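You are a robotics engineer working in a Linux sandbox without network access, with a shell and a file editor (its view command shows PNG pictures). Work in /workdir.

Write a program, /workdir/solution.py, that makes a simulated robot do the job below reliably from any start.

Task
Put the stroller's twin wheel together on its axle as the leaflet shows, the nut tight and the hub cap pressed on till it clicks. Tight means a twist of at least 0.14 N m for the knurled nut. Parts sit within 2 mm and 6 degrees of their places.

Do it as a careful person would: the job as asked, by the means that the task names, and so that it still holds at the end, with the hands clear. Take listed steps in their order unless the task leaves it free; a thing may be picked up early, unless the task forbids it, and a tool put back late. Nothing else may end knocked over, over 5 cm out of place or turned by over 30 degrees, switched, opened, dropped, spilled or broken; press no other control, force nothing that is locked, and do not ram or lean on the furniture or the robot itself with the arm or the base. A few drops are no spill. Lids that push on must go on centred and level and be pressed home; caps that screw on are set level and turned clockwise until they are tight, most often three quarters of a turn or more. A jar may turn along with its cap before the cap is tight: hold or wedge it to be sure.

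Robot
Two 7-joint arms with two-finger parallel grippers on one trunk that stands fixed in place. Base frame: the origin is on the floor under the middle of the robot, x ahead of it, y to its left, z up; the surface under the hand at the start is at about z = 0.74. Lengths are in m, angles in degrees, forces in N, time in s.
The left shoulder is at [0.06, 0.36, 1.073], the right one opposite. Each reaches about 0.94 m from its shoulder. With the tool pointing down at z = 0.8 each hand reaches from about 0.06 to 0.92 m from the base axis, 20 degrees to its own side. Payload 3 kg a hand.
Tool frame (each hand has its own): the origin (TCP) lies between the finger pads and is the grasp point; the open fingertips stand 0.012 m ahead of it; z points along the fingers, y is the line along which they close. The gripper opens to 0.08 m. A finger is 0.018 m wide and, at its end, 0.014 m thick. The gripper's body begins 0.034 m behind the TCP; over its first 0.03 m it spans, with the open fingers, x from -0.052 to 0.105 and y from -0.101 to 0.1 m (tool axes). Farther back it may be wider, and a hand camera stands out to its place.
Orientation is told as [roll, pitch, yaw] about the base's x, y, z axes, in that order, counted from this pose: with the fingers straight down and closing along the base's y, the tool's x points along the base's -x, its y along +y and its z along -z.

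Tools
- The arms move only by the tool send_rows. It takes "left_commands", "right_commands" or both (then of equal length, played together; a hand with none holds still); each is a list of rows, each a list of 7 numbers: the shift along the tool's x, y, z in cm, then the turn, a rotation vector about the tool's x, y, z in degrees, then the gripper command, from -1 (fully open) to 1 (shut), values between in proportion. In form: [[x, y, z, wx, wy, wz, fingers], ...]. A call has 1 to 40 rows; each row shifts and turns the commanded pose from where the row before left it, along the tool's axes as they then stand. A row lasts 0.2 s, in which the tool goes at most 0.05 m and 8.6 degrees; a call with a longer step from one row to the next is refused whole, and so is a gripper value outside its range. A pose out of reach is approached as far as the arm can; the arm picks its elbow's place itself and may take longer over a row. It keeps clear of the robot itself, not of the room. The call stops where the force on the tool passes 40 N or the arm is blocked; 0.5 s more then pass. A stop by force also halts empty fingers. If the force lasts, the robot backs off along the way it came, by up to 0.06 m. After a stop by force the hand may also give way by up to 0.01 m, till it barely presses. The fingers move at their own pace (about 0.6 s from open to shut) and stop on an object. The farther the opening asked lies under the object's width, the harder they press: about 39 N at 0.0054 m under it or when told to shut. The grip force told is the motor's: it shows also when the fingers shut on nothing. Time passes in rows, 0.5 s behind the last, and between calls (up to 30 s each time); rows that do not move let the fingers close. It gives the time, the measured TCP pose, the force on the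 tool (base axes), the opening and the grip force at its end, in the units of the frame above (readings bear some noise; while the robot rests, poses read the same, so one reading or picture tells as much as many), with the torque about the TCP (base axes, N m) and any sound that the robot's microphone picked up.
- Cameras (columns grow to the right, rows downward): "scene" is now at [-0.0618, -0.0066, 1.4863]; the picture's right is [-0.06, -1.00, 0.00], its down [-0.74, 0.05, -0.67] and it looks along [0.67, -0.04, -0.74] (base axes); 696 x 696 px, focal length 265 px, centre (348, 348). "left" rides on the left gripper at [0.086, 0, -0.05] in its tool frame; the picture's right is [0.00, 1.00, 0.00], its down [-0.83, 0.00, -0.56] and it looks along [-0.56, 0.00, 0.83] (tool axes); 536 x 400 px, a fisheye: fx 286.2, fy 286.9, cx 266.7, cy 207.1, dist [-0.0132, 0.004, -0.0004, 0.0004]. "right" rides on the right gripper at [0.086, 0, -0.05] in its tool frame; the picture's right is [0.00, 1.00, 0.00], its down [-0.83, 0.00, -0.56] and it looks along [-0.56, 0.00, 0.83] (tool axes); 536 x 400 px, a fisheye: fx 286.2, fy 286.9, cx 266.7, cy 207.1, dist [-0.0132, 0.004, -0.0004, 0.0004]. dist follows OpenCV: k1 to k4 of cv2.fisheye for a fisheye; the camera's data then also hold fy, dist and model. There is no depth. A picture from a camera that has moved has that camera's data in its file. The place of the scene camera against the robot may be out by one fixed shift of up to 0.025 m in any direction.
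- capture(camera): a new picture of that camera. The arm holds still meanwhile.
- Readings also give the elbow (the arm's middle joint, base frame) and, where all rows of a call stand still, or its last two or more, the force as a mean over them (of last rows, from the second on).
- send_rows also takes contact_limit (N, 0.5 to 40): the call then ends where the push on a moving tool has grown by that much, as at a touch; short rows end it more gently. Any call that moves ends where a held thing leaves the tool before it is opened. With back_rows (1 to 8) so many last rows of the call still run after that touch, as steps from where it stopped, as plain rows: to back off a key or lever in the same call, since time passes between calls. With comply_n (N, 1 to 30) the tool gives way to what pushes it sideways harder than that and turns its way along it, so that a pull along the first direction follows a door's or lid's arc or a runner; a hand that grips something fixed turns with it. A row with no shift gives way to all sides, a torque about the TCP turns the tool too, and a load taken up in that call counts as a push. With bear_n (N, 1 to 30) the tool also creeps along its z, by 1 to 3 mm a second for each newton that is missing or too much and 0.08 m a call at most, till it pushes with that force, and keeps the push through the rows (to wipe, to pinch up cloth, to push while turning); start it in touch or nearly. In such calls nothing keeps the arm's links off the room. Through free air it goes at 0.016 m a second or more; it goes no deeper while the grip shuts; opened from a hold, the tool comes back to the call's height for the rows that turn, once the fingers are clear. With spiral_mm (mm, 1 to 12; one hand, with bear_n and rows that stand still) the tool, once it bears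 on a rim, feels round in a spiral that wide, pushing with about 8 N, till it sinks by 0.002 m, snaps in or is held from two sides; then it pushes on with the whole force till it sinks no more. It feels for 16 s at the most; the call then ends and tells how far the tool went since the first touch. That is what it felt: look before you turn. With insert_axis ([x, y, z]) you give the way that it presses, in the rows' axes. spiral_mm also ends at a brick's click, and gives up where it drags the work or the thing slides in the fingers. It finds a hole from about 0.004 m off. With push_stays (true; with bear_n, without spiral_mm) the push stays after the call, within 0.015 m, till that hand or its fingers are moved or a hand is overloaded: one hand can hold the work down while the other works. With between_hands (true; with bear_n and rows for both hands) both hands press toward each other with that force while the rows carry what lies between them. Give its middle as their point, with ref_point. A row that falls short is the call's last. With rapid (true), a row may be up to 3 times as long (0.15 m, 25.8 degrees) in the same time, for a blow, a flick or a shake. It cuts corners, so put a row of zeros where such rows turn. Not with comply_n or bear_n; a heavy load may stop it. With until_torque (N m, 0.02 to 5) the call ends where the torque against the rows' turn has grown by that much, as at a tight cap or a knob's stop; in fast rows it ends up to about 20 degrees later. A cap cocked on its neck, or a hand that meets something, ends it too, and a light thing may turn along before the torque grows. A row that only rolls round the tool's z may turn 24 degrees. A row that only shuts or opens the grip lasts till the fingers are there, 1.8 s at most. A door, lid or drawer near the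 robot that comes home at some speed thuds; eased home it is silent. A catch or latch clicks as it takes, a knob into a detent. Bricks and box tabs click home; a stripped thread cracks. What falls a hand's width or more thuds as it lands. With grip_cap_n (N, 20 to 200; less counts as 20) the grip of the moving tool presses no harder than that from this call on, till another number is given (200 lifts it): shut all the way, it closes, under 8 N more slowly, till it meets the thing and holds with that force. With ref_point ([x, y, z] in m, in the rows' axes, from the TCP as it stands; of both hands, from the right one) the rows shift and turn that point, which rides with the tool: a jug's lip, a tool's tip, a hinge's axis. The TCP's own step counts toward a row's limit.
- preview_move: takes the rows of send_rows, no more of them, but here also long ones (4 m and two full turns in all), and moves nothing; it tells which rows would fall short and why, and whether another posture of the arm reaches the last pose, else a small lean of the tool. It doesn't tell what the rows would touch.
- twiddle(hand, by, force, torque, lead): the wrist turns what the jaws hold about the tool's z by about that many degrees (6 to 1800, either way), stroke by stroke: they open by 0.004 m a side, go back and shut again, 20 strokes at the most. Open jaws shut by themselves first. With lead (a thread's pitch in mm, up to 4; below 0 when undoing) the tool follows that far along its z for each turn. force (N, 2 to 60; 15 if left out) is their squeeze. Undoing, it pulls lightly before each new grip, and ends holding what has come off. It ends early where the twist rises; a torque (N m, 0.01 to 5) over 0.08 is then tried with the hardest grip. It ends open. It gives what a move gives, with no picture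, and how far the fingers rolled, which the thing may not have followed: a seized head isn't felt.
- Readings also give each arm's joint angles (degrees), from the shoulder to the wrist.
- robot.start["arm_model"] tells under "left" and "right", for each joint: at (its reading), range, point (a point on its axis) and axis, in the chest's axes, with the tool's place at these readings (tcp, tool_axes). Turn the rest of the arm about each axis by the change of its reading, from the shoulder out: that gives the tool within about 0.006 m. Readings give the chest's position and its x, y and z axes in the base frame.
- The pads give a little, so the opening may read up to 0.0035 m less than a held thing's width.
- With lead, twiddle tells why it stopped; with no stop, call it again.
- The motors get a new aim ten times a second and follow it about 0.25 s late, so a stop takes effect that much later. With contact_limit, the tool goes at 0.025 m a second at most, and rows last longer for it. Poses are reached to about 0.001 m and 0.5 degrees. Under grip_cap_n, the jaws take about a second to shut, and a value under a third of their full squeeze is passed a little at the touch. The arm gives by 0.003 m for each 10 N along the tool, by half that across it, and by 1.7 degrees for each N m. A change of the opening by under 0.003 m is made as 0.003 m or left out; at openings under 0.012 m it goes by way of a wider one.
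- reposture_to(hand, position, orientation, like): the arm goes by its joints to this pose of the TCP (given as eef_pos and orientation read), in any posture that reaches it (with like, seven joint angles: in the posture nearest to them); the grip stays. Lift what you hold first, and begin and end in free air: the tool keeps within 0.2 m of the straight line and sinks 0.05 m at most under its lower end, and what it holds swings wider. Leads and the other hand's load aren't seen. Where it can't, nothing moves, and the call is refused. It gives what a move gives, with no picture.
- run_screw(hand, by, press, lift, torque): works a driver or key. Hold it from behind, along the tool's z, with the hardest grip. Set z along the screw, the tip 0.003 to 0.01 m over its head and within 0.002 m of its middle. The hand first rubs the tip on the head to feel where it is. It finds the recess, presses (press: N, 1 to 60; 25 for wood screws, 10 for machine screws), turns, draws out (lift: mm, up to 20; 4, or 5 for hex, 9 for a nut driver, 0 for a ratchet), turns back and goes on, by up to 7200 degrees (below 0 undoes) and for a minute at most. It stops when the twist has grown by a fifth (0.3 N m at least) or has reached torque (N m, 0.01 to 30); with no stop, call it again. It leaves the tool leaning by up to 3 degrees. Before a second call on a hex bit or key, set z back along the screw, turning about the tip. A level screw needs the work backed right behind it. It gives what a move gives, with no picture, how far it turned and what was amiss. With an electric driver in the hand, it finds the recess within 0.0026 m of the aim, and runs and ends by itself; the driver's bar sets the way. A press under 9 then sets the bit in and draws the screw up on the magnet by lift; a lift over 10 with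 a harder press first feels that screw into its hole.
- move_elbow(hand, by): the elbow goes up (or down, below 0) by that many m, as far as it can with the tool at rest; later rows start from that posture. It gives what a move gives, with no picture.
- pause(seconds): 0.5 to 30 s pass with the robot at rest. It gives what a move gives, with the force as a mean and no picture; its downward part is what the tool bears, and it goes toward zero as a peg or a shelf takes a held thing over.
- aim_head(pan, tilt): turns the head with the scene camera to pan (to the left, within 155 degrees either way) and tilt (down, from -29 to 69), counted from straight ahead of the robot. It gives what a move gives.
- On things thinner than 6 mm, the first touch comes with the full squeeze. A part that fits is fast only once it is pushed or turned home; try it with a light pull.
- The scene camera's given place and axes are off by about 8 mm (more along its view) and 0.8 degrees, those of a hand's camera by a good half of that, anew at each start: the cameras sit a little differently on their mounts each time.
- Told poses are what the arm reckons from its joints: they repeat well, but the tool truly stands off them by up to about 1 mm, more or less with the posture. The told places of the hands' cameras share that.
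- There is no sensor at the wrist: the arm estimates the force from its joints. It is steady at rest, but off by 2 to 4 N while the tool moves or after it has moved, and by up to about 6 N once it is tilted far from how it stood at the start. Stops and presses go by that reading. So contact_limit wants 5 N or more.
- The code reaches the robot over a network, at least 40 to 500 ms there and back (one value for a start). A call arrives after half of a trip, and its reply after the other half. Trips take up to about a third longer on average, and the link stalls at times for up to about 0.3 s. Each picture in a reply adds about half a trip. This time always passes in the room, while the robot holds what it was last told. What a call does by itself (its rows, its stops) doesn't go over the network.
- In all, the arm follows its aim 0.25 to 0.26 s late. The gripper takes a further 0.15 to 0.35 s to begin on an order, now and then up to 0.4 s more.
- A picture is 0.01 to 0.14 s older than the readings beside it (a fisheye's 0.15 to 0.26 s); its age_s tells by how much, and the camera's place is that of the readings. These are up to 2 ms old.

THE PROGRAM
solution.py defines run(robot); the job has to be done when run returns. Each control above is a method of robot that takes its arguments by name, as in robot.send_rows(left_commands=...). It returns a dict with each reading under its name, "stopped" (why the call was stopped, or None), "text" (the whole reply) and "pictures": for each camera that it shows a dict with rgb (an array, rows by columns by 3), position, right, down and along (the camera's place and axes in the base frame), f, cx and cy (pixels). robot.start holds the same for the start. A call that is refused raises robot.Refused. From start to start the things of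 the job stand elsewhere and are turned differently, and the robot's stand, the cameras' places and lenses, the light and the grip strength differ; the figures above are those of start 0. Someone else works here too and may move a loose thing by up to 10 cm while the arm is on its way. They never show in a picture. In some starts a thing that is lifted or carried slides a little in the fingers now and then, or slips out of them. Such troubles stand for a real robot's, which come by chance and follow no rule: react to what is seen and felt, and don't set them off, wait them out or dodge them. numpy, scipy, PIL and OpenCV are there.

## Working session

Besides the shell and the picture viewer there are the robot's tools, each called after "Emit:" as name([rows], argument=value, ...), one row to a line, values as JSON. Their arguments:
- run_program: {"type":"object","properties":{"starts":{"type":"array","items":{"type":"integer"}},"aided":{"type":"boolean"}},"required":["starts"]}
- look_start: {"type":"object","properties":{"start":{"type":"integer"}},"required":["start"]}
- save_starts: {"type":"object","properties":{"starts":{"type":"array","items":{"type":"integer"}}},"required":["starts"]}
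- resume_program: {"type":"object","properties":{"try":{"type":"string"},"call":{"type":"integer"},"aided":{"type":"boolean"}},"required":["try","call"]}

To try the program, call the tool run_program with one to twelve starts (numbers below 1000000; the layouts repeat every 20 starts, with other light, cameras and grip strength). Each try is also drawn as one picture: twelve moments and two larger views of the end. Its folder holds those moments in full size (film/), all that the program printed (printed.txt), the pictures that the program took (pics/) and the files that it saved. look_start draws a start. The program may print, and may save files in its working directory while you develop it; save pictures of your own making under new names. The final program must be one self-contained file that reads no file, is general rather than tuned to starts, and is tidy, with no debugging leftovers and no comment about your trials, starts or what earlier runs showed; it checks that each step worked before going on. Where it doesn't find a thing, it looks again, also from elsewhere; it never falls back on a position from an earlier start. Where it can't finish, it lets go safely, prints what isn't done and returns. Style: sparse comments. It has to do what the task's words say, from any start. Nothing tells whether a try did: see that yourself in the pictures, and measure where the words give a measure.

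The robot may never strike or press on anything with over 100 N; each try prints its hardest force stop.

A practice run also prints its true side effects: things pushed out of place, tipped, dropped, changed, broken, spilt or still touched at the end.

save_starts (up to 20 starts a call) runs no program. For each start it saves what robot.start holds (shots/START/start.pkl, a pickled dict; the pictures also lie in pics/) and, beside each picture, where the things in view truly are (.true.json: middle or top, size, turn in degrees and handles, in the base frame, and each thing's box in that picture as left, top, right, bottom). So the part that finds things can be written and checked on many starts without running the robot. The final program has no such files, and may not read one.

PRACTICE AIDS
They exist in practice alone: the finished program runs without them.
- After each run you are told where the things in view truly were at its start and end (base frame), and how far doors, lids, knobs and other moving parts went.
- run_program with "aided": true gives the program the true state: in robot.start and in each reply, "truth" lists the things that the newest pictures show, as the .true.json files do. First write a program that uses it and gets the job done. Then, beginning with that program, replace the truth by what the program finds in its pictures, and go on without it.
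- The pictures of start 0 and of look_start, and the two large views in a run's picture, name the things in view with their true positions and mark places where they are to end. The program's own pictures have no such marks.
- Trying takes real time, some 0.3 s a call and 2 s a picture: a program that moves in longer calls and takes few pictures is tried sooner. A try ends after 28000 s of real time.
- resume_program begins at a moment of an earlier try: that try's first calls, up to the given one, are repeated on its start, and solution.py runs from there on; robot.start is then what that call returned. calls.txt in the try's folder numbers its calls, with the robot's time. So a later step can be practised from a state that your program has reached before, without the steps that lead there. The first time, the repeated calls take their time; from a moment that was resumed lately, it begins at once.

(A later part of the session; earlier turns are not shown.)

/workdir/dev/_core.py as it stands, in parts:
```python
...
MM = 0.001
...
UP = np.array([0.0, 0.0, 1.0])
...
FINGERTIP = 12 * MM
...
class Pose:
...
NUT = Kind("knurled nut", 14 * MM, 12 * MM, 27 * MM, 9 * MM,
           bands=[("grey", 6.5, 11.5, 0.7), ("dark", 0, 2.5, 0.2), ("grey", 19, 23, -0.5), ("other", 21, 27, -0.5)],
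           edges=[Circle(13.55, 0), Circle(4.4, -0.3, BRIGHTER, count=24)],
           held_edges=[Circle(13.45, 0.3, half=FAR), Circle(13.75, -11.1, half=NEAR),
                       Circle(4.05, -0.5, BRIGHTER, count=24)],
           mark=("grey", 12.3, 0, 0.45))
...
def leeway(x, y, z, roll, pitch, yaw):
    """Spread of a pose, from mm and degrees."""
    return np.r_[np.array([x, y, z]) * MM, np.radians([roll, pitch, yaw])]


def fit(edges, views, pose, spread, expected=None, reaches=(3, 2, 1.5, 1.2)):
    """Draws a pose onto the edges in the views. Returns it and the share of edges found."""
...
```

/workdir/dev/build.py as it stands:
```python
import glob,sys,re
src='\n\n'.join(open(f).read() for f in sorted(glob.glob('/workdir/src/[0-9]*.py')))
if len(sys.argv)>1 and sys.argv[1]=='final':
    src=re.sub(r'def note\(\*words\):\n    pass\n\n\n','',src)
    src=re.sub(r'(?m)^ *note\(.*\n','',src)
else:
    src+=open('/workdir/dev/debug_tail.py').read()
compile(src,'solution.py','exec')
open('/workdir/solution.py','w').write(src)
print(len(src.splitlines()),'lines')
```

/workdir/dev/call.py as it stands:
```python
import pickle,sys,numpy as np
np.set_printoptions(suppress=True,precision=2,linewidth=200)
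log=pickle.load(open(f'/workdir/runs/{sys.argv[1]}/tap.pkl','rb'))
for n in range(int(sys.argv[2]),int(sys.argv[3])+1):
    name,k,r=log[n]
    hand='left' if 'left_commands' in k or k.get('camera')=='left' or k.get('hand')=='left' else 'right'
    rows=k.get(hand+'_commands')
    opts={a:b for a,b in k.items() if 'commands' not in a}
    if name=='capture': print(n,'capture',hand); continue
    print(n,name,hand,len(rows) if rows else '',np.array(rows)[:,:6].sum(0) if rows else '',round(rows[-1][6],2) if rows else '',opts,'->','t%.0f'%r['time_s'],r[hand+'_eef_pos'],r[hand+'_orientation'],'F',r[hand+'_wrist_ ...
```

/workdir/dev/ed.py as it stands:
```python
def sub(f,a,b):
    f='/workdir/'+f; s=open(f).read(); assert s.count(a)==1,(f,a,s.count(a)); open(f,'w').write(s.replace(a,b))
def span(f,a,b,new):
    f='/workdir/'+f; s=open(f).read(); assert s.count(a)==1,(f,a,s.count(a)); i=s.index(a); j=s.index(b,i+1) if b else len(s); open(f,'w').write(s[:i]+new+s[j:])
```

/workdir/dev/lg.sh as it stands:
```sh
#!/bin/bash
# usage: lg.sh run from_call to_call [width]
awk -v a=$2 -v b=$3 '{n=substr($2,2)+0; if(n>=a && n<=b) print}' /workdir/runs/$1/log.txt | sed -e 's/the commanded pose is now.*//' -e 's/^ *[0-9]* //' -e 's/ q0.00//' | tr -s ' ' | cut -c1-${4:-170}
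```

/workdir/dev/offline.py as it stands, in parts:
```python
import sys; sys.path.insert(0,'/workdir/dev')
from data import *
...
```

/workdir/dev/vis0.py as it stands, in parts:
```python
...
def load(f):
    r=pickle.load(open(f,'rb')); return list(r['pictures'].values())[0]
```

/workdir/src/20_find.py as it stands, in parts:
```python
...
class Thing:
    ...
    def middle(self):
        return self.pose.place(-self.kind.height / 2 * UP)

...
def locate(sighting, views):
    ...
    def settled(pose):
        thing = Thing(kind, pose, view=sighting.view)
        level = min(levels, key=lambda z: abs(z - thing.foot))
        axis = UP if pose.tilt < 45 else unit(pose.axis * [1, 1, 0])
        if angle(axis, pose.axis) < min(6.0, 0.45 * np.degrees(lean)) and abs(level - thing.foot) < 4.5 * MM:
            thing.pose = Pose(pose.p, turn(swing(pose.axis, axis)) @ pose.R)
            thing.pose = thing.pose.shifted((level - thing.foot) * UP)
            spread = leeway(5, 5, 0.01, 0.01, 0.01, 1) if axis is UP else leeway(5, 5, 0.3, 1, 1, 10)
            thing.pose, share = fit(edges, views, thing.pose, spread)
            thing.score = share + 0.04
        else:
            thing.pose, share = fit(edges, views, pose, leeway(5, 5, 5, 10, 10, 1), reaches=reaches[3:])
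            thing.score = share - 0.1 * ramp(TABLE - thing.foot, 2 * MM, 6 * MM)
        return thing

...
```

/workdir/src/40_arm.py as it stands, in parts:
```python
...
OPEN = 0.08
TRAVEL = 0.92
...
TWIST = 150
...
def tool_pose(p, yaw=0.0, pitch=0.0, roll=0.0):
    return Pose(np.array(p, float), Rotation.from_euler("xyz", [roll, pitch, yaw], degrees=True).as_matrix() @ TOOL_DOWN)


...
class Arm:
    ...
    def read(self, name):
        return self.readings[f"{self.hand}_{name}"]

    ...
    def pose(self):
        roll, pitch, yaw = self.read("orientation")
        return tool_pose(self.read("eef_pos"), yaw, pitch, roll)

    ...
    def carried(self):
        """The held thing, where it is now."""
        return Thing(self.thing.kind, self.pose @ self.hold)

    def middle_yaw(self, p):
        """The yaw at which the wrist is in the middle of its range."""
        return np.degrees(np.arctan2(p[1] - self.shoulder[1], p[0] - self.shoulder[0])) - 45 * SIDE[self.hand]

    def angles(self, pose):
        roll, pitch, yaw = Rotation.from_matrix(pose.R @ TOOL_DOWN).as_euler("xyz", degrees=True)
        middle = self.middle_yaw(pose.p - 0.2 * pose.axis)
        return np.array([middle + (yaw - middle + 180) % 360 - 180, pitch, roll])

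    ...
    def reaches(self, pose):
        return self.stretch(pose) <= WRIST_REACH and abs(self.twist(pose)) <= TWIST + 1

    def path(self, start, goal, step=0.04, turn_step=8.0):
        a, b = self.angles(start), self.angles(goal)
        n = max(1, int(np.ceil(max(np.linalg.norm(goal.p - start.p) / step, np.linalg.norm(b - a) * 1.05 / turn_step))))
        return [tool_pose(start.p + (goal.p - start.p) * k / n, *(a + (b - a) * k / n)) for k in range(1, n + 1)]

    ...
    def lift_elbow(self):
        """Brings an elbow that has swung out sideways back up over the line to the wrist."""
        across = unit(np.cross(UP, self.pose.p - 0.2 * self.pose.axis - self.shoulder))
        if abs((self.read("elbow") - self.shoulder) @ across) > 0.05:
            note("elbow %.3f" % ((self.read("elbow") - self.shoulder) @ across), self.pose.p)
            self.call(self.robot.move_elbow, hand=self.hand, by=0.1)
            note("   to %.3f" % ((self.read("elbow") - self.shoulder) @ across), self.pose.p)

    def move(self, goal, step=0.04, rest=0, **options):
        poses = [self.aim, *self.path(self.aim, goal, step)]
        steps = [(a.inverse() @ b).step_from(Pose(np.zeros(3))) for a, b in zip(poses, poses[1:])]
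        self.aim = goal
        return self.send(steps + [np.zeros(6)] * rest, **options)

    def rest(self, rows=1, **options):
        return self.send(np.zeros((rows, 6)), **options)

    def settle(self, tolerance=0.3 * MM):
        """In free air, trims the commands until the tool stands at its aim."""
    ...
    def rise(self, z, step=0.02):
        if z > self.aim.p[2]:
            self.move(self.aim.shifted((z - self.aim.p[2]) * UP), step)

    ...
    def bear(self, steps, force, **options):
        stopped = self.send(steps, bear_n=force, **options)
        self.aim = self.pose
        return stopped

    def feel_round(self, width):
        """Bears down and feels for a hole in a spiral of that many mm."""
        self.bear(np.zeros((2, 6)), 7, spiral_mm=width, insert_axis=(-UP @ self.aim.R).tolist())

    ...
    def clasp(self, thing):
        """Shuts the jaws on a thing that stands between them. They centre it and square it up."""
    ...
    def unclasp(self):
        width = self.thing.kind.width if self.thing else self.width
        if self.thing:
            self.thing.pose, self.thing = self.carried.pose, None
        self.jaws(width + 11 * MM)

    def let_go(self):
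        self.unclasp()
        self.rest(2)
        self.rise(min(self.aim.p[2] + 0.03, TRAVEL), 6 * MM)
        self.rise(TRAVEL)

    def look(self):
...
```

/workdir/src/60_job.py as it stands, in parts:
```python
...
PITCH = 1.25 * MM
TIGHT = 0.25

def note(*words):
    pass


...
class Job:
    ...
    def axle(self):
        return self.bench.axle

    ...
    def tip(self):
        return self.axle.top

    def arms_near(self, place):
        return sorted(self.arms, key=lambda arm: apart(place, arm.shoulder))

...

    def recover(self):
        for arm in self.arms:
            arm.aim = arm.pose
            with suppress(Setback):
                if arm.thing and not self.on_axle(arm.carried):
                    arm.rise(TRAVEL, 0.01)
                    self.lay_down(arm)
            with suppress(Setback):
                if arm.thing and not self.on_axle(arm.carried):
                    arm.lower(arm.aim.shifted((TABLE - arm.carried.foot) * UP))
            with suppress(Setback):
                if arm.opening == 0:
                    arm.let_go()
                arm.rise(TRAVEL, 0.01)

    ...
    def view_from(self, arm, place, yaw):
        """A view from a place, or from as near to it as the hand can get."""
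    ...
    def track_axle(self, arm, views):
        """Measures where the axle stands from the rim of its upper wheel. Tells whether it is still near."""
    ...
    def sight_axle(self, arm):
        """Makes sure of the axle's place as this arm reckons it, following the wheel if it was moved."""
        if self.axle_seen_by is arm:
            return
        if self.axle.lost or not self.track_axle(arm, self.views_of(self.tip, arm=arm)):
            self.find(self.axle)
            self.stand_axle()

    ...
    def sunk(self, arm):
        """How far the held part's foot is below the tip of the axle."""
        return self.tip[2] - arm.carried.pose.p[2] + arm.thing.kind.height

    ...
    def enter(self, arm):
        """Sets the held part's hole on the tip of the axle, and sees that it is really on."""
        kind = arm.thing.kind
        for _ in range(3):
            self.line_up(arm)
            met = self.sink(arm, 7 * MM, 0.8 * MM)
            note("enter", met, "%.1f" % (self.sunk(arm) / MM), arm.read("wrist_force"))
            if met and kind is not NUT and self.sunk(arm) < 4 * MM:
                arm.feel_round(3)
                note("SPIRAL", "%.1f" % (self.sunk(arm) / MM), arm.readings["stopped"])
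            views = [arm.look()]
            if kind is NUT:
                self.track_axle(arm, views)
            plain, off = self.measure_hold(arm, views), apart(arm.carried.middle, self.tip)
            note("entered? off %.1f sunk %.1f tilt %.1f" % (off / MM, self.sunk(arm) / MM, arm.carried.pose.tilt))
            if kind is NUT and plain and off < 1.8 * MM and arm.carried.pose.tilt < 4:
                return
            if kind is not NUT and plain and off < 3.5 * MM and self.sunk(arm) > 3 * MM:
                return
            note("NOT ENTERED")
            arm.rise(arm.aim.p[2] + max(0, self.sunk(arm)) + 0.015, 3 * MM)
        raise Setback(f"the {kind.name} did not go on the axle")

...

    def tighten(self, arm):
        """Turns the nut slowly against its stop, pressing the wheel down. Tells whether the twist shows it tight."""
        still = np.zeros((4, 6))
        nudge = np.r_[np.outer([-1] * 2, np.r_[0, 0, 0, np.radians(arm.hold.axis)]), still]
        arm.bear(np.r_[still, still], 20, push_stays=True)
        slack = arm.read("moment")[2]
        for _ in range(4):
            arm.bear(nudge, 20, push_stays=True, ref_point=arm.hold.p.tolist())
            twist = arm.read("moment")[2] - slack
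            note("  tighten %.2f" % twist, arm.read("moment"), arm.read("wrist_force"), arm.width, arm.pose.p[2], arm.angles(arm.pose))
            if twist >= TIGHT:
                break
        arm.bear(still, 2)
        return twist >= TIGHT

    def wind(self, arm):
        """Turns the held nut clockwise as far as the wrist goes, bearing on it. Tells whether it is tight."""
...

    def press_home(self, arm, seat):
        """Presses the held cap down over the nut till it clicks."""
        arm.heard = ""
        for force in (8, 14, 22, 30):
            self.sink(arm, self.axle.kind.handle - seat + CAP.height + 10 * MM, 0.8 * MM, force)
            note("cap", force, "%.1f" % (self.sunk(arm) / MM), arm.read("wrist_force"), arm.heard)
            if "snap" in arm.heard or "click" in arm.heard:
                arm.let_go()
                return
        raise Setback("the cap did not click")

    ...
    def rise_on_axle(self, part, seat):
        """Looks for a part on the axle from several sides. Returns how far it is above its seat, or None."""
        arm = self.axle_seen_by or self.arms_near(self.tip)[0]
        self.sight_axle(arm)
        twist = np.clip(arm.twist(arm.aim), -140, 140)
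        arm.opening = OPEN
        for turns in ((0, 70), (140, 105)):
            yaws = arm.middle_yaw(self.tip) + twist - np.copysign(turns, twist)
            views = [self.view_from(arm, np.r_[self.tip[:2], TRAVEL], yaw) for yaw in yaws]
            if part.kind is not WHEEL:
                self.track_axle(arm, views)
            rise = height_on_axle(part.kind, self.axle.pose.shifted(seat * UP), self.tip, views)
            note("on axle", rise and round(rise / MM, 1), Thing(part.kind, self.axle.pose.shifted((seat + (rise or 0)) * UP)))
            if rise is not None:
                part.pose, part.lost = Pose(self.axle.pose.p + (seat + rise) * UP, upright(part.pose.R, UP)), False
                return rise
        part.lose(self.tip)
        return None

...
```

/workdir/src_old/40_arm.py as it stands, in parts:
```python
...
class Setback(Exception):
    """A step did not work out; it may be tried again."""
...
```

```bash
cd /workdir && python3 dev/call.py 016_start0 589 594 | cut -c1-260; python3 dev/call.py 016_start0 676 686 | cut -c1-260; python3 dev/call.py 016_start7 836 850 100| cut -c1-300; python3 dev/call.py 016_start10 755 765 100| cut -c1-300
```

```text
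589 send_rows left 2 [ 0.03  0.01 -0.01  0.    0.    0.  ] 0.05 {} -> t887 [0.6174, -0.0123, 0.8775] [0.1, 0.2, 61.4] F [1.2, -0.3, 0.3] M [0.07, 0.08, -0.03] w 0.0382  
590 send_rows left 2 [0. 0. 0. 0. 0. 0.] 1.0 {} -> t888 [0.6176, -0.0121, 0.8778] [0.0, 0.2, 61.4] F [3.8, -0.6, 0.2] M [0.06, 0.08, -0.06] w 0.0252  
591 send_rows left 37 [  0.     0.     0.    -0.92  -0.   264.  ] 1.0 {'bear_n': 12, 'until_torque': 0.28, 'ref_point': [0.0002987584959580625, 0.0, 0.002815003361713253]} -> t898 [0.6168, -0.0125, 0.876] [-0.1, 0.3, 157.2] F [-1.4, 3.2, 12.4] M [0.13, 0.15, -
592 send_rows left 2 [0. 0. 0. 0. 0. 0.] 0.05 {} -> t900 [0.6168, -0.0124, 0.876] [-0.1, 0.3, 157.2] F [2.0, -0.5, 0.6] M [0.09, 0.08, -0.03] w 0.0382  
593 send_rows left 35 [  -0.01    0.01   -0.08    0.59   -0.53 -264.02] 0.05 {} -> t908 [0.6161, -0.0132, 0.8709] [0.2, -0.1, 61.2] F [2.5, 0.3, 0.8] M [0.13, 0.24, -0.02] w 0.0382  
594 send_rows left 1 [0. 0. 0. 0. 0. 0.] 0.05 {} -> t909 [0.6161, -0.0133, 0.8709] [0.2, -0.1, 61.2] F [2.2, 0.0, 1.0] M [0.14, 0.22, -0.04] w 0.0382  
676 send_rows left 2 [0. 0. 0. 0. 0. 0.] 1.0 {} -> t1107 [0.6184, -0.0135, 0.8715] [0.1, 0.1, 61.1] F [0.4, 0.8, 0.3] M [0.12, 0.09, -0.09] w 0.026  
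677 send_rows left 37 [  0.     0.     0.    -0.46  -0.   264.  ] 1.0 {'bear_n': 12, 'until_torque': 0.28, 'ref_point': [0.00012872237917571638, -0.0, 0.0033605877313879207]} -> t1109 [0.6186, -0.0136, 0.8705] [0.0, 0.1, 50.8] F [1.2, 0.2, 1.4] M [0.08, 0.09, 
678 send_rows left 8 [0. 0. 0. 0. 0. 0.] 1.0 {'bear_n': 20, 'push_stays': True} -> t1112 [0.6186, -0.0137, 0.8704] [-0.1, 0.1, 50.8] F [-6.0, 4.7, 19.7] M [0.15, 0.17, -0.05] w 0.0252  
679 send_rows left 6 [ 0.  0.  0. -0. -0.  2.] 1.0 {'bear_n': 20, 'push_stays': True, 'ref_point': [0.00012872237917571638, -0.0, 0.0033605877313879207]} -> t1113 [0.6187, -0.0136, 0.8703] [-0.3, 0.3, 49.1] F [-6.0, 4.0, 19.3] M [0.24, 0.23, 0.16] w 0.0252  
680 send_rows left 6 [ 0.  0.  0. -0. -0.  2.] 1.0 {'bear_n': 20, 'push_stays': True, 'ref_point': [0.00012872237917571638, -0.0, 0.0033605877313879207]} -> t1115 [0.6185, -0.0137, 0.8698] [0.0, 0.3, 47.4] F [-6.5, 3.5, 19.7] M [0.44, 0.23, 0.43] w 0.0254  
681 send_rows left 4 [0. 0. 0. 0. 0. 0.] 1.0 {'bear_n': 2} -> t1117 [0.6186, -0.0136, 0.8699] [0.1, 0.4, 47.0] F [1.3, -1.2, 1.0] M [0.29, 0.11, 0.19] w 0.0254  
682 send_rows left 2 [0. 0. 0. 0. 0. 0.] 0.05 {} -> t1118 [0.6187, -0.0136, 0.8698] [0.1, 0.4, 46.5] F [1.6, -0.9, 1.0] M [0.33, 0.11, -0.1] w 0.0384  
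683 send_rows left 2 [0. 0. 0. 0. 0. 0.] 0.05 {} -> t1119 [0.6187, -0.0136, 0.8699] [0.1, 0.4, 46.5] F [1.9, -0.9, 1.0] M [0.33, 0.14, -0.11] w 0.0384  
684 send_rows left 6 [ 0.02  0.01 -3.   -0.    0.   -0.  ] 0.05 {} -> t1121 [0.6185, -0.0134, 0.8993] [0.1, 0.3, 46.5] F [1.7, 0.1, -0.7] M [-0.05, 0.17, -0.24] w 0.0384  
685 send_rows left 2 [ 0.01  0.   -2.01 -0.    0.   -0.  ] 0.05 {} -> t1122 [0.6188, -0.0135, 0.92] [0.0, 0.3, 46.5] F [1.4, 0.7, -1.7] M [0.04, 0.19, -0.19] w 0.0384  
686 send_rows left 1 [ 0.02  0.15  0.    0.1  -0.4   0.11] -1.0 {} -> t1124 [0.6171, -0.013, 0.9194] [0.0, -0.2, 46.5] F [1.8, 0.1, 0.2] M [0.18, 0.0, -0.05] w 0.08  
836 send_rows right 2 [-0.05 -0.03  0.01  0.    0.    0.  ] 0.05 {} -> t1408 [0.6712, -0.0529, 0.8713] [-0.1, -0.1, -148.4] F [0.3, -0.8, -4.7] M [0.1, -0.13, -0.12] w 0.0383  
837 send_rows right 2 [0. 0. 0. 0. 0. 0.] 1.0 {} -> t1409 [0.6713, -0.053, 0.8712] [-0.1, -0.1, -148.3] F [0.8, -0.7, -4.0] M [0.04, -0.11, -0.06] w 0.0259  
838 send_rows right 37 [  0.     0.     0.     0.46   0.   264.  ] 1.0 {'bear_n': 12, 'until_torque': 0.28, 'ref_point': [0.00018696452753708126, 0.0, 0.0031984009767379584]} -> t1412 [0.6719, -0.053, 0.8704] [0.0, -0.1, -154.1] F [-1.1, -3.7, -1.9] M [0.19, -0.22, 0.12] w 0.0259 stopped in row 6 (r
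839 send_rows right 8 [0. 0. 0. 0. 0. 0.] 1.0 {'bear_n': 20, 'push_stays': True} -> t1414 [0.6728, -0.0524, 0.8674] [0.0, 0.4, -153.8] F [-7.0, -6.2, 19.2] M [0.14, -0.28, 0.19] w 0.0259  
840 send_rows right 6 [0. 0. 0. 0. 0. 2.] 1.0 {'bear_n': 20, 'push_stays': True, 'ref_point': [0.00018696452753708126, 0.0, 0.0031984009767379584]} -> t1416 [0.6731, -0.0523, 0.8672] [-0.1, 0.3, -155.1] F [-6.2, -5.2, 20.2] M [0.05, -0.22, 0.29] w 0.0259  
841 send_rows right 6 [0. 0. 0. 0. 0. 2.] 1.0 {'bear_n': 20, 'push_stays': True, 'ref_point': [0.00018696452753708126, 0.0, 0.0031984009767379584]} -> t1418 [0.6736, -0.0522, 0.867] [0.0, 0.3, -157.3] F [-4.7, -3.5, 19.5] M [0.06, -0.14, 0.37] w 0.0265  
842 send_rows right 6 [0. 0. 0. 0. 0. 2.] 1.0 {'bear_n': 20, 'push_stays': True, 'ref_point': [0.00018696452753708126, 0.0, 0.0031984009767379584]} -> t1420 [0.6742, -0.0519, 0.8646] [-0.1, 0.5, -159.8] F [-5.4, -2.7, 17.7] M [0.06, -0.35, 0.25] w 0.027  
843 send_rows right 6 [0. 0. 0. 0. 0. 2.] 1.0 {'bear_n': 20, 'push_stays': True, 'ref_point': [0.00018696452753708126, 0.0, 0.0031984009767379584]} -> t1422 [0.6743, -0.0521, 0.8631] [-0.2, 0.7, -161.1] F [-6.9, -3.6, 19.1] M [0.14, -0.38, 0.4] w 0.027  
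844 send_rows right 4 [0. 0. 0. 0. 0. 0.] 1.0 {'bear_n': 2} -> t1423 [0.6743, -0.0522, 0.8631] [-0.2, 0.5, -161.2] F [0.4, 0.2, 2.7] M [0.2, -0.5, 0.37] w 0.027  
845 send_rows right 36 [  0.     0.     0.     0.45   0.   256.  ] 1.0 {'bear_n': 12, 'until_torque': 0.28, 'ref_point': [0.00018696452753708126, 0.0, 0.0031984009767379584]} -> t1428 [0.6733, -0.0558, 0.863] [0.2, -0.4, 108.2] F [-1.0, -3.1, -0.8] M [-0.02, -0.31, -0.1] w 0.0 stopped in row 17 (rig
846 send_rows right 2 [0. 0. 0. 0. 0. 0.] 0.73 {} -> t1430 [0.6733, -0.0546, 0.8632] [0.2, -0.4, 108.1] F [-3.0, -1.7, -2.1] M [0.13, -0.48, -0.09] w 0.0111  
847 send_rows right 2 [0. 0. 0. 0. 0. 0.] 0.73 {} -> t1431 [0.6733, -0.0546, 0.8632] [0.2, -0.4, 108.0] F [-3.1, -1.2, -2.3] M [0.12, -0.48, -0.1] w 0.0111  
848 send_rows right 6 [-0.02  0.01 -3.   -0.    0.    0.  ] 0.73 {} -> t1433 [0.674, -0.0552, 0.8936] [0.1, -0.4, 108.1] F [-1.4, -0.4, -1.8] M [0.09, -0.19, 0.16] w 0.0111  
849 send_rows right 2 [-0.02  0.01 -2.7  -0.    0.    0.  ] 0.73 {} -> t1434 [0.6738, -0.0558, 0.9201] [0.2, -0.4, 108.0] F [-1.6, -2.5, -3.2] M [0.26, -0.22, 0.01] w 0.0111  
850 send_rows right 1 [-0.25  0.33  0.    0.2   0.4  -0.37] -1.0 {} -> t1435 [0.6699, -0.054, 0.92] [-0.2, -0.3, 108.1] F [-0.6, -1.2, -3.2] M [0.08, -0.13, 0.13] w 0.0799  
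755 send_rows right 2 [-0.   -0.04  0.03  0.    0.    0.  ] 0.05 {} -> t1289 [0.4814, -0.0273, 0.8607] [-0.2, 0.0, -136.8] F [0.8, -0.3, 1.4] M [0.3, 0.37, -0.07] w 0.0385  
756 send_rows right 2 [0. 0. 0. 0. 0. 0.] 1.0 {} -> t1290 [0.4815, -0.0274, 0.8608] [-0.1, -0.1, -136.7] F [1.0, -0.7, 1.6] M [0.26, 0.37, -0.06] w 0.0259  
757 send_rows right 37 [  0.   0.   0.   0.   0. 264.] 1.0 {'bear_n': 12, 'until_torque': 0.28, 'ref_point': [0.0008232487142801892, 0.0, 0.0023544343328758544]} -> t1293 [0.4819, -0.027, 0.8597] [-0.1, -0.1, -145.5] F [1.2, -0.4, 2.1] M [0.11, 0.31, -0.15] w 0.0263 stopped in row 6 (right hand): th
758 send_rows right 8 [0. 0. 0. 0. 0. 0.] 1.0 {'bear_n': 20, 'push_stays': True} -> t1295 [0.4821, -0.0268, 0.8582] [0.0, 0.1, -145.1] F [-3.9, -4.7, 18.9] M [0.16, 0.3, 0.13] w 0.0263  
759 send_rows right 6 [0. 0. 0. 0. 0. 2.] 1.0 {'bear_n': 20, 'push_stays': True, 'ref_point': [0.0008232487142801892, 0.0, 0.0023544343328758544]} -> t1297 [0.4826, -0.0262, 0.8544] [0.0, 0.2, -147.2] F [-1.4, -2.3, 19.0] M [0.25, 0.3, 0.2] w 0.0266  
760 send_rows right 6 [0. 0. 0. 0. 0. 2.] 1.0 {'bear_n': 20, 'push_stays': True, 'ref_point': [0.0008232487142801892, 0.0, 0.0023544343328758544]} -> t1299 [0.4829, -0.0261, 0.8543] [0.0, 0.1, -148.6] F [-1.5, -2.6, 19.0] M [0.2, 0.35, 0.47] w 0.027  
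761 send_rows right 4 [0. 0. 0. 0. 0. 0.] 1.0 {'bear_n': 2} -> t1301 [0.4828, -0.0272, 0.8544] [0.0, 0.1, -149.5] F [3.3, -0.3, 2.1] M [0.28, 0.35, 0.04] w 0.027  
762 send_rows right 2 [0. 0. 0. 0. 0. 0.] 0.05 {} -> t1302 [0.4815, -0.0268, 0.8552] [0.0, 0.1, -149.5] F [0.6, -1.6, 0.8] M [0.4, 0.29, -0.02] w 0.0378  
763 send_rows right 2 [0. 0. 0. 0. 0. 0.] 0.05 {} -> t1304 [0.4815, -0.0268, 0.8552] [0.0, 0.1, -149.5] F [0.7, -1.6, 0.9] M [0.4, 0.3, -0.02] w 0.0378  
764 send_rows right 6 [ 0.01  0.   -3.    0.   -0.   -0.  ] 0.05 {} -> t1305 [0.4814, -0.0268, 0.8851] [0.0, 0.1, -149.5] F [-0.6, -0.6, -0.4] M [0.21, 0.2, -0.32] w 0.0378  
765 send_rows right 2 [ 0.01  0.   -3.56  0.   -0.   -0.  ] 0.05 {} -> t1307 [0.4817, -0.0274, 0.9198] [0.0, 0.1, -149.5] F [1.2, 0.0, 0.2] M [0.12, 0.51, -0.19] w 0.0378  
```

```bash
cd /workdir && bash dev/lg.sh 016_start7 843 1060 190 | grep -v "axle .* moved\|elbow\| to 0\| to -0"
```

```text
#843 p128 tighten 0.21 [0.14, -0.38, 0.4] [-6.9, -3.6, 19.1] 0.027 0.8631 [198.9 0.7 -0.2]
#845 p128 SETBACK the knurled nut slipped out of the fingers
#855 p130 dz 0.2 dxy 0.6 tilt 4.6 share 0.18 colour 0.03
#855 p130 dz -0.0 dxy 0.4 tilt 15.8 share 0.16 colour 0.05
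#855 p130 dz 0.1 dxy 0.5 tilt 14.3 share 0.22 colour 0.05
#855 p130 dz 3.9 dxy 0.7 tilt 11.9 share 0.21 colour 0.13
#855 p130 on axle None [nut 0.669,-0.054,0.8620 t0 err 4.4,-19.5,0.0 T0 axleyaw [-110.0]]
#862 p132 dz -0.9 dxy 0.7 tilt 3.4 share 0.18 colour 0.50
#862 p132 dz 2.0 dxy 0.5 tilt 12.2 share 0.19 colour 0.47
#862 p132 dz 3.3 dxy 0.3 tilt 1.6 share 0.19 colour 0.41
#862 p132 dz 7.4 dxy 0.3 tilt 12.9 share 0.19 colour 0.35
#862 p132 on axle None [nut 0.669,-0.054,0.8620 t0 err 4.4,-19.5,0.0 T0 axleyaw [-110.0]]
#874 p136 inspect [wheel 0.668,-0.032,0.8031 t3 q0.53 err 3.5,3.2,-3.9 T0]
#880 p138 inspect [wheel 0.665,-0.034,0.8070 t0 q0.62 err 0.3,0.5,0.0 T0] [wheel 0.832,0.115,0.8046 t8 q0.27 err 166.5,150.3,-2.4 T0]
#880 p138 grip right [70. -0. 0.] open 0.026 firm 1 gr 0 cost 0.0 [wheel 0.665,-0.034,0.8070 t0 err 0.3,0.5,0.0 T0]
#884 p139 pregrasp [-0.56 -0.07 0. ] share 0.40
#887 p139 touch 11.5
#887 p139 SETBACK the fingers met something at the twin wheel
#894 p141 inspect [wheel 0.665,-0.034,0.8079 t0 q0.86 err -0.0,0.5,0.9 T0] [wheel 0.831,0.117,0.8029 t6 q0.24 err 166.2,151.6,-4.1 T0]
#900 p143 inspect
#906 p145 inspect
#944 p157 sighting [nut 0.689,0.247,0.7560 t0 q0.27 err 24.4,282.1,-106.0 T0 axleyaw [-110.0]]
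#944 p157 sighting [nut 0.689,0.189,0.7560 t0 q0.26 err 24.4,223.6,-106.0 T0 axleyaw [-110.0]]
#944 p157 sighting [nut 0.618,0.263,0.7560 t0 q0.25 err -47.1,297.8,-106.0 T0 axleyaw [-110.0]]
#944 p157 sighting [nut 0.621,0.154,0.7560 t0 q0.25 err -44.5,188.5,-106.0 T0 axleyaw [-110.0]]
#952 p159 inspect [wheel 0.669,-0.033,0.8034 t6 q0.54 err 3.7,2.2,-3.6 T0] [wheel 0.794,0.107,0.8046 t10 q0.24 err 129.4,142.0,-2.4 T0]
#952 p159 grip right [12. -6. 0.] open 0.026 firm 1 gr 0 cost 0.3 [wheel 0.669,-0.033,0.8034 t6 err 3.7,2.2,-3.6 T0]
#956 p160 pregrasp [1.4 1.41 0. ] share 0.46
#965 p160 touch 16.3
#965 p160 SETBACK the fingers met something at the twin wheel
#972 p162 inspect [wheel 0.665,-0.034,0.8070 t0 q0.59 err 0.2,0.6,0.0 T0] [wheel 0.833,0.117,0.8016 t6 q0.27 err 167.6,151.7,-5.4 T0]
#972 p162 grip right [69. -0. -0.] open 0.026 firm 1 gr 0 cost 0.0 [wheel 0.665,-0.034,0.8070 t0 err 0.2,0.6,0.0 T0]
#976 p163 pregrasp [-0.59 -0.11 0. ] share 0.35
#979 p163 touch 11.9
#979 p163 SETBACK the fingers met something at the twin wheel
#1017 p175 sighting [nut 0.687,0.187,0.7560 t0 q0.27 err 21.8,221.9,-106.0 T0 axleyaw [-110.0]]
#1017 p175 sighting [nut 0.685,0.244,0.7560 t0 q0.27 err 20.5,279.1,-106.0 T0 axleyaw [-110.0]]
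#1017 p175 sighting [nut 0.618,0.206,0.7560 t0 q0.25 err -47.1,241.4,-106.0 T0 axleyaw [-110.0]]
#1017 p175 sighting [nut 0.618,0.260,0.7560 t0 q0.25 err -47.1,294.7,-106.0 T0 axleyaw [-110.0]]
#1017 p175 SETBACK the knurled nut is not to be found
#1031 p179 dz 0.4 dxy 1.0 tilt 4.9 share 0.72 colour 1.00
#1031 p179 dz 0.4 dxy 1.0 tilt 4.9 share 0.72 colour 1.00
#1031 p179 dz 0.4 dxy 1.0 tilt 5.1 share 0.71 colour 1.00
#1031 p179 dz 0.5 dxy 0.9 tilt 3.3 share 0.69 colour 1.00
#1031 p179 on axle 0.4 [nut 0.665,-0.035,0.8624 t0 err -0.4,0.4,0.4 T0 axleyaw [-110.0]]
#1031 p179 COAX True
#1035 p180 pregrasp [-0.03 -0.88 0. ] share 0.62
#1047 p180 wind 17 of 127 z 0.8690 [0.05, -0.04, 0.09] [-0.5, -1.2, -2.2] 0.0254 True
#1049 p180 tighten 0.30 [-0.03, -0.06, 0.39] [-10.5, -6.4, 20.3] 0.0254 0.8671 [51.1 -0.6 0.4]
#1060 p182 dz 0.5 dxy 1.1 tilt 4.1 share 0.74 colour 1.00
#1060 p182 dz 0.5 dxy 1.1 tilt 4.1 share 0.74 colour 1.00
#1060 p182 dz 0.5 dxy 1.1 tilt 3.8 share 0.70 colour 1.00
#1060 p182 dz 0.5 dxy 1.0 tilt 2.7 share 0.72 colour 1.00
#1060 p182 on axle 0.5 [nut 0.664,-0.035,0.8625 t0 err -0.5,0.2,0.5 T0 axleyaw [-111.0]]
#1060 p182 == hub cap
```

```bash
cd /workdir && cat > dev/nutnull.py <<'E'
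import pickle,sys,glob,numpy as np
D=[]
for f in sorted(glob.glob('/workdir/runs/01[56]_*/tap.pkl')):
    log=pickle.load(open(f,'rb')); g=[]
    for n,(name,k,r) in enumerate(log[:-1]):
        hand='left' if 'left_commands' in k else 'right'
        if 'until_torque' in k:
            g.append(r[hand+'_grasp_force'])
            k2,r2=log[n+1][1:]
            if not r['stopped'] and 'bear_n' not in k2:
                D.append((r[hand+'_moment'][2]-r2[hand+'_moment'][2], r[hand+'_orientation'][2]-r2[hand+'_orientation'][2]))
        if name=='send_rows' and r['stopped'] and '40' in r['stopped'][:100]: print('   ',n,r['stopped'][:200])
    print(f.split('/')[-2],np.round(np.median(g),1) if g else None)
D=np.array(D); print(len(D),D.mean(0),D.std(0),D.min(0),D.max(0))
E
python3 dev/nutnull.py; python3 dev/call.py 016_start7 845 845 400; python3 dev/call.py 016_start0 677 677 400;  bash dev/lg.sh 016_start7 843 870 190 | grep "axle .* moved"
```

```text
    721 stopped in row 40 (right hand): the force on the tool changed by as much as was asked; the commanded pose now lies on the row's line, as far along as the tool got
015_start1 27.0
015_start10 None
015_start11 22.0
    661 stopped in row 1 (right hand): the force on the tool passed its limit at 40 N (the readings are from after the stop); the commanded pose is now the measured one
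015_start14 38.0
015_start15 None
    729 stopped in row 11 (right hand): the force on the tool passed its limit at 40 N (the readings are from after the stop); the commanded pose is now the measured one
    784 stopped in row 40 (right hand): the force on the tool changed by as much as was asked; the commanded pose now lies on the row's line, as far along as the tool got
015_start2 23.9
015_start3 None
015_start4 None
    301 stopped in row 10 (left hand): the force on the tool passed its limit at 40 N (the readings are from after the stop); the commanded pose is now the measured one
    303 stopped in row 4 (left hand): the force on the tool passed its limit at 40 N (the readings are from after the stop); the commanded pose is now the measured one
    305 stopped in row 3 (left hand): the force on the tool passed its limit at 40 N (the readings are from after the stop); the commanded pose is now the measured one
015_start5 None
    557 stopped in row 15 (left hand): the force on the tool passed its limit at 40 N (the readings are from after the stop); the commanded pose is now the measured one
    558 stopped in row 18 (left hand): the force on the tool passed its limit at 40 N (the readings are from after the stop); the commanded pose is now the measured one
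015_start6 40.1
015_start7 None
015_start8 39.0
016_start0 39.1
    520 stopped in row 2 (right hand): the force on the tool passed its limit at 40 N (the readings are from after the stop); the commanded pose is now the measured one
016_start10 26.0
016_start3 19.8
016_start4 36.1
016_start7 39.9
016_start9 27.0
85 [0.01517647 0.00470588] [0.05559542 0.05510606] [-0.08 -0.1 ] [0.23 0.2 ]
845 send_rows right 36 [  0.     0.     0.     0.45   0.   256.  ] 1.0 {'bear_n': 12, 'until_torque': 0.28, 'ref_point': [0.00018696452753708126, 0.0, 0.0031984009767379584]} -> t1428 [0.6733, -0.0558, 0.863] [0.2, -0.4, 108.2] F [-1.0, -3.1, -0.8] M [-0.02, -0.31, -0.1] w 0.0 stopped in row 17 (right hand): the held thing left the tool; the commanded pose is now the measured one 
677 send_rows left 37 [  0.     0.     0.    -0.46  -0.   264.  ] 1.0 {'bear_n': 12, 'until_torque': 0.28, 'ref_point': [0.00012872237917571638, -0.0, 0.0033605877313879207]} -> t1109 [0.6186, -0.0136, 0.8705] [0.0, 0.1, 50.8] F [1.2, 0.2, 1.4] M [0.08, 0.09, -0.08] w 0.0252 stopped in row 7 (left hand): the torque grew by the amount asked; the commanded pose is now the measured one 
#855 p130 axle right moved [-3.71 9.32] tilt 0.3 share 0.08
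#862 p132 axle right moved [-7.18 8.88] tilt 0.5 share 0.09
#868 p134 axle right moved [-6.94 4.99] tilt 0.5 share 0.11
```

```bash
cd /workdir && bash dev/lg.sh 016_start10 0 130 170 | grep -v "elbow\| to 0\| to -0" | head -30; bash dev/lg.sh 016_start10 505 550 170| grep -v "elbow\| to 0\| to -0\| dz"; python3 dev/call.py 016_start10 518 523 200 | cut -c1-420; for r in 0 3 4 7 9 10; do echo == $r; grep -B1 -A3 "SPIRAL" runs/016_start$r/log.txt | grep -v "elbow\|   to\| dz" | cut -c1-150 | tr -s ' '; done
```

```text
#22 p5 rods [0.19 0.75 0. ]
#42 p11 calibrate left [ 4.7 13. -14. ] [ 0.97 -1.15 -1.33] share 0.07 [wheel 0.542,-0.073,0.8089 t14 err 55.1,-40.6,11.9 T0]
#42 p11 SETBACK the left camera's views of the axle wheel do not agree
#63 p17 rods [0.21 0.73 0.14]
#82 p23 calibrate left [-0.2 -2.7 2.4] [ 0.05 -0.05 -0.21] share 0.93 [wheel 0.487,-0.032,0.7973 t0 err 0.5,-0.1,0.3 T0]
#101 p29 calibrate right [-3. -6. -8.4] [ 0.05 0.16 -0.33] share 0.94 [wheel 0.487,-0.032,0.7973 t0 err 0.1,-0.2,0.3 T0]
#101 p29 stock [wheel 0.487,-0.032,0.7973 t0 err 0.3,-0.2,0.3 T0] [wheel 0.754,-0.155,0.7630 t0 q0.81 err -1.0,1.7,0.0 T0] [brack 0.836,0.100,0.7660 t0 q0.72 err -2.0,0.4
#101 p29 == brake ring
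#110 p31 axle left moved [0.55 0.24] tilt 0.0 share 0.97
#116 p33 inspect [ring 0.654,0.076,0.7540 t0 q0.69 err 0.2,0.5,0.0 T0]
#116 p33 grip left [-70. -0. -0.] open 0.069 firm 1 gr 0 cost 0.0 [ring 0.654,0.076,0.7540 t0 q0.87 err 0.2,0.5,0.0 T0]
#120 p34 pregrasp [ 0.09 -0.33 0. ] share 0.60
#510 p97 axle right moved [ 0.12 -0.27] tilt 0.0 share 0.46
#510 p97 in hand [ 0.8 -0.4 -0.7 0.1 -0.5 -0. ] share 0.98 [wheel 0.488,-0.032,0.8834 t1 err -0.9,-0.5,0.4 T1]
#519 p97 enter True 2.2 [-0.1, 1.0, 2.4]
#520 p97 SPIRAL 39.0 stopped in row 2 (right hand): the force on the tool passed its limit at 40 N (the readings are from after the stop); 
#522 p98 in hand [ 0.2 -0.1 -0.5 -0.2 -0. -0. ] share 0.99 [wheel 0.482,-0.028,0.8288 t0 err -0.9,0.1,0.8 T1]
#522 p98 entered? off 6.0 sunk 38.5 tilt 0.2
#522 p98 NOT ENTERED
#531 p100 axle right moved [-5.02 3.11] tilt 0.0 share 0.45
#531 p100 in hand [-0.1 0.2 0.2 -0. -0. -0. ] share 0.95 [wheel 0.487,-0.030,0.8817 t0 err -0.8,-0.1,0.7 T1]
#534 p100 enter True 2.8 [-0.1, -0.2, 1.9]
#535 p100 SPIRAL 38.5 stopped in row 2 (right hand): it sank and bears again, or is held from two sides; 
#537 p101 in hand [ 0.4 -0.1 0. -0. 0.5 -0. ] share 0.99 [wheel 0.482,-0.028,0.8288 t0 err -0.7,-0.4,0.8 T1]
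#537 p101 entered? off 0.5 sunk 38.6 tilt 0.4
#547 p103 on axle 0.0 [wheel 0.482,-0.028,0.8284 t0 err -0.7,0.1,0.4 T0]
#547 p103 == washer
518 send_rows right 2 [-0.01  0.02  0.01  0.    0.    0.  ] 1.0 {} -> t810 [0.4873, -0.0299, 0.889] [0.2, 0.4, 92.8] F [0.0, 0.6, -0.9] M [0.08, 0.16, -0.3] w 0.0356  
519 send_rows right 13 [-0.   -0.    0.97 -0.    0.   -0.  ] 1.0 {'contact_limit': 6} -> t813 [0.4865, -0.0302, 0.8841] [0.2, 0.4, 92.8] F [-0.1, 1.0, 2.4] M [0.07, 0.32, -0.13] w 0.0356 stopped in row 11 (right hand): the force on the tool changed by as much as was asked; the commanded pose now lies on the row's line, as far along as the tool got 
520 send_rows right 2 [0. 0. 0. 0. 0. 0.] 1.0 {'bear_n': 7, 'spiral_mm': 3, 'insert_axis': [-0.006981260297961552, -0.003490566350511031, 0.999969538511651]} -> t825 [0.4818, -0.0273, 0.8473] [0.2, 0.3, 92.8] F [-0.1, -2.8, 1.5] M [0.28, 0.1, -0.21] w 0.0356 stopped in row 2 (right hand): the force on the tool passed its limit at 40 N (the readings are from after the stop); the commanded pose is now the measured one 
521 send_rows right 2 [0. 0. 0. 0. 0. 0.] 1.0 {} -> t826 [0.4817, -0.0273, 0.8473] [0.2, 0.3, 92.8] F [0.4, -2.0, 1.1] M [0.27, 0.09, -0.21] w 0.0356  
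522 capture right
523 send_rows right 18 [ 0.03  0.02 -5.35  0.    0.    0.  ] 1.0 {} -> t831 [0.4815, -0.0266, 0.9015] [0.2, 0.4, 92.8] F [0.7, -1.2, -1.6] M [0.52, 0.31, -0.25] w 0.0356  
== 0
 700 #482 p86 sink True 25.4 [-1.0, -1.4, -1.7]
 720 #483 p86 SPIRAL -0.1 None
== 3
== 4
 205 #158 p32 enter True 1.3 [-1.3, 0.4, 0.1]
 210 #159 p32 SPIRAL 42.7 stopped in row 2 (left hand): it sank and bears again, or is held from two sides; the commanded pose is now the measured one
 211 #161 p33 in hand [ 0. 0.4 0. -0.2 -0.1 -0. ] share 0.65 [washe 0.619,-0.065,0.8229 t1 q0.00 err 1.2,0.4,-0.1 T1]
 211 #161 p33 entered? off 0.2 sunk 42.7 tilt 0.8
 223 #171 p35 axle left moved [-0.23 0.15] tilt 0.0 share 0.93
--
 524 #368 p63 sink True 11.1 [-0.4, -0.2, 0.3]
 542 #369 p63 SPIRAL -2.7 None
 554 #379 p65 axle left moved [-3.46 2.03] tilt 0.0 share 0.80
--
 598 #409 p70 enter True 2.1 [0.4, -0.7, 1.1]
 604 #410 p70 SPIRAL 39.2 stopped in row 2 (left hand): it sank and bears again, or is held from two sides; the commanded pose is now the measured one
 606 #412 p71 in hand [ 0.3 0.3 -0.5 -0.3 -1. -0. ] share 0.61 [beari 0.616,-0.064,0.8288 t2 q0.00 err 0.9,-0.8,-0.2 T0]
 606 #412 p71 entered? off 1.5 sunk 38.7 tilt 1.5
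 617 #422 p73 axle left moved [0. 0.25] tilt 0.0 share 0.81
== 7
 259 #179 p37 enter True 1.5 [0.1, -1.8, 0.3]
 276 #180 p37 SPIRAL 45.6 None
 277 #182 p38 in hand [ 0.4 0.4 1.1 0.3 -9.4 0. ] share 0.67 [washe 0.592,-0.039,0.8191 t10 q0.00 err 0.6,-0.5,0.1 T9]
 277 #182 p38 entered? off 8.9 sunk 46.7 tilt 9.7
 277 #182 p38 NOT ENTERED
--
 870 #548 p92 enter True 1.4 [0.4, -1.7, -0.4]
 875 #549 p92 SPIRAL 37.2 stopped in row 2 (left hand): it sank and bears again, or is held from two sides; the commanded pose is now the measured one
 876 #551 p93 in hand [ 0. 0. 0.1 -0.2 -0.2 -0. ] share 0.65 [washe 0.592,-0.037,0.8285 t0 q0.00 err 0.8,0.3,0.5 T0]
 876 #551 p93 entered? off 0.3 sunk 37.2 tilt 0.3
 889 #561 p95 axle left moved [-0.2 0.11] tilt 0.0 share 0.79
--
 957 #608 p103 sink True 26.0 [-1.8, -0.3, -2.7]
 976 #609 p103 SPIRAL -0.1 None
== 9
== 10
 813 #519 p97 enter True 2.2 [-0.1, 1.0, 2.4]
 825 #520 p97 SPIRAL 39.0 stopped in row 2 (right hand): the force on the tool passed its limit at 40 N (the readings are from after the stop); the co
 826 #522 p98 in hand [ 0.2 -0.1 -0.5 -0.2 -0. -0. ] share 0.99 [wheel 0.482,-0.028,0.8288 t0 q0.00 err -0.9,0.1,0.8 T1]
 826 #522 p98 entered? off 6.0 sunk 38.5 tilt 0.2
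 826 #522 p98 NOT ENTERED
--
 844 #534 p100 enter True 2.8 [-0.1, -0.2, 1.9]
 850 #535 p100 SPIRAL 38.5 stopped in row 2 (right hand): it sank and bears again, or is held from two sides; the commanded pose is now the measured o
 851 #537 p101 in hand [ 0.4 -0.1 0. -0. 0.5 -0. ] share 0.99 [wheel 0.482,-0.028,0.8288 t0 q0.00 err -0.7,-0.4,0.8 T1]
 851 #537 p101 entered? off 0.5 sunk 38.6 tilt 0.4
```

```bash
cd /workdir && cat > /tmp/e.py <<'E'
import sys; sys.path.insert(0,'/workdir/dev')
from ed import *
J='src/60_job.py'
span(J,'    def tighten(self, arm):','    def press_home(self, arm, seat):','''    def wind(self, arm, span, step, **options):
        """Turns the held nut clockwise by so many degrees, bearing on it so that the wheel does not turn along."""
        steps = np.outer([0] * 4 + [-step] * int(span // step), np.r_[0, 0, 0, np.radians(arm.hold.axis)])
        push = float(np.clip(0.45 * arm.read("grasp_force"), 10, 14))
        stopped = arm.bear(steps, push, ref_point=arm.hold.p.tolist(), **options)
        note("  wind %.0f left %.0f z %.4f" % (span, arm.twist(arm.pose) + TWIST, arm.pose.p[2]), arm.read("moment"), arm.read("wrist_force"), arm.width, bool(stopped))

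    def stroke(self, arm):
        """Turns the nut as far as it or the wrist goes. Returns the twist that falls away as the jaws open."""
        self.wind(arm, min(arm.twist(arm.pose) + TWIST - 20, 288), 8, until_torque=0.25)
        self.wind(arm, 6, 1.5)
        loaded = arm.read("moment")[2]
        arm.unclasp()
        note("  twist %.2f" % (loaded - arm.read("moment")[2]), "spring %.1f" % (arm.angles(arm.aim)[0] - arm.angles(arm.pose)[0]))
        return loaded - arm.read("moment")[2]

    def screw_down(self, arm, seat):
        """Runs the held nut down the thread, till it has twice borne the twist that makes it tight."""
        nut, top, proofs = arm.thing, arm.carried.pose.p[2], 0
        for _ in range(24):
            start = arm.twist(arm.pose)
            proofs += self.stroke(arm) >= TIGHT
            if proofs == 2:
                arm.withdraw()
                return
            top = max(top - PITCH * (start - arm.twist(arm.pose)) / 360, self.axle.pose.p[2] + seat)
            nut.pose = Pose(np.r_[nut.middle[:2], top])
            grip = nut.pose.p + (FINGERTIP - NUT.depth) * UP
            arm.rise(grip[2])
            arm.move(tool_pose(grip, arm.middle_yaw(grip) + TWIST - 10))
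            arm.lift_elbow()
            arm.rest()
            arm.settle(0.4 * MM)
            arm.clasp(nut)
        raise Setback("the nut does not get tight")

''')
sub(J,'TIGHT = 0.25','TIGHT = 0.19')
sub('src/40_arm.py','''    def let_go(self):
        self.unclasp()
        self.rest(2)
        self.rise(min(self.aim.p[2] + 0.03, TRAVEL), 6 * MM)
        self.rise(TRAVEL)
''','''    def withdraw(self):
        self.rest(2)
        self.rise(min(self.aim.p[2] + 0.03, TRAVEL), 6 * MM)
        self.rise(TRAVEL)

    def let_go(self):
        self.unclasp()
        self.withdraw()
''')
sub(J,'''            if met and kind is not NUT and self.sunk(arm) < 4 * MM:
                arm.feel_round(3)''','''            caught = met and self.sunk(arm) < 4 * MM
            if caught and kind is not NUT:
                arm.feel_round(3)''')
sub(J,'''            if kind is NUT:
                self.track_axle(arm, views)
            plain''','''            if caught:
                self.track_axle(arm, views)
            plain''')
sub(J,'''    def recover(self):
''','''    def recover(self):
        self.axle_seen_by = None
''')
sub(J,'''arm.readings["stopped"])
        arm.let_go()
''','''arm.readings["stopped"])
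        self.axle.pose = Pose(np.r_[arm.carried.middle[:2], self.axle.pose.p[2]])
        arm.let_go()
''')
span(J,'        arm = self.axle_seen_by or self.arms_near(self.tip)[0]\n','            rise = height_on_axle','''        arm = self.axle_seen_by or self.arms_near(self.tip)[0]
        twist = np.clip(arm.twist(arm.aim), -140, 140)
        arm.opening = OPEN
        for turns in ((0, 70), (140, 105), (35, 175)):
            self.sight_axle(arm)
            yaws = arm.middle_yaw(self.tip) + twist - np.copysign(turns, twist)
            views = [self.view_from(arm, np.r_[self.tip[:2], TRAVEL], yaw) for yaw in yaws]
            if not self.track_axle(arm, views):
                continue
''')
sub('src/20_find.py','''            thing.pose, share = fit(edges, views, thing.pose, spread)
            thing.score = share + 0.04
''','''            thing.pose, _ = fit(edges, views, thing.pose, spread)
            thing.score = fit(edges, views, thing.pose, leeway(1, 1, 0.5, 0.5, 0.5, 1), reaches=reaches[2:])[1] + 0.03
''')
E
python3 /tmp/e.py && python3 dev/build.py; cat dev/offline.py; grep -h -A8 "== loose wheel" runs/016*/log.txt | head -0; grep -h "axle .* moved" runs/016*/log.txt | awk '{print $NF}' | sort -n | uniq -c | head -20
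```

```text
1767 lines
import sys; sys.path.insert(0,'/workdir/dev')
from data import *
C=load_src(); MM=1e-3; np.set_printoptions(suppress=True,precision=3,linewidth=200)
def captures(run):
    log=pickle.load(open(f'/workdir/runs/{run}/tap.pkl','rb'))
    out=[]
    for n,(name,k,r) in enumerate(log):
        if name=='capture':
            h=k['camera']; pr=log[n-1][2]
            ro,pi,ya=pr[h+'_orientation']; pic=r['pictures'][h]; pic['truth']=r.get('truth')
            out.append((h,pic,C.tool_pose(pr[h+'_eef_pos'],ya,pi,ro),pr[h+'_grip_width']))
    return log,out
class Fake:
    pass
def stock(run):
    log,caps=captures(run); rb=Fake(); rb.start=log[0][2]
    job=C.Job(rb); job.k=0
    def view(i):
        h,pic,tool,w=caps[i]; arm=[a for a in job.arms if a.hand==h][0]
        return C.View(pic,tool,w,arm.mount_fix,arm.cast)
    def vf(arm,place,yaw):
        job.k+=1; assert caps[job.k-1][0]==arm.hand; return view(job.k-1)
    job.view_from=vf; job.view=view; job.caps=caps
    job.take_stock(*C.SURVEYS[0])
    return job
def show(t): return '%s %s tilt %.0f q%.2f'%(t.kind.name,t.middle,t.pose.tilt,t.score)
      1 0.08
      1 0.09
      1 0.11
      1 0.36
      3 0.43
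      1 0.44
      1 0.45
      1 0.46
      2 0.49
      1 0.55
      1 0.56
      1 0.73
      2 0.76
      3 0.78
     11 0.79
      9 0.80
      3 0.81
      5 0.82
      1 0.83
      3 0.84
```

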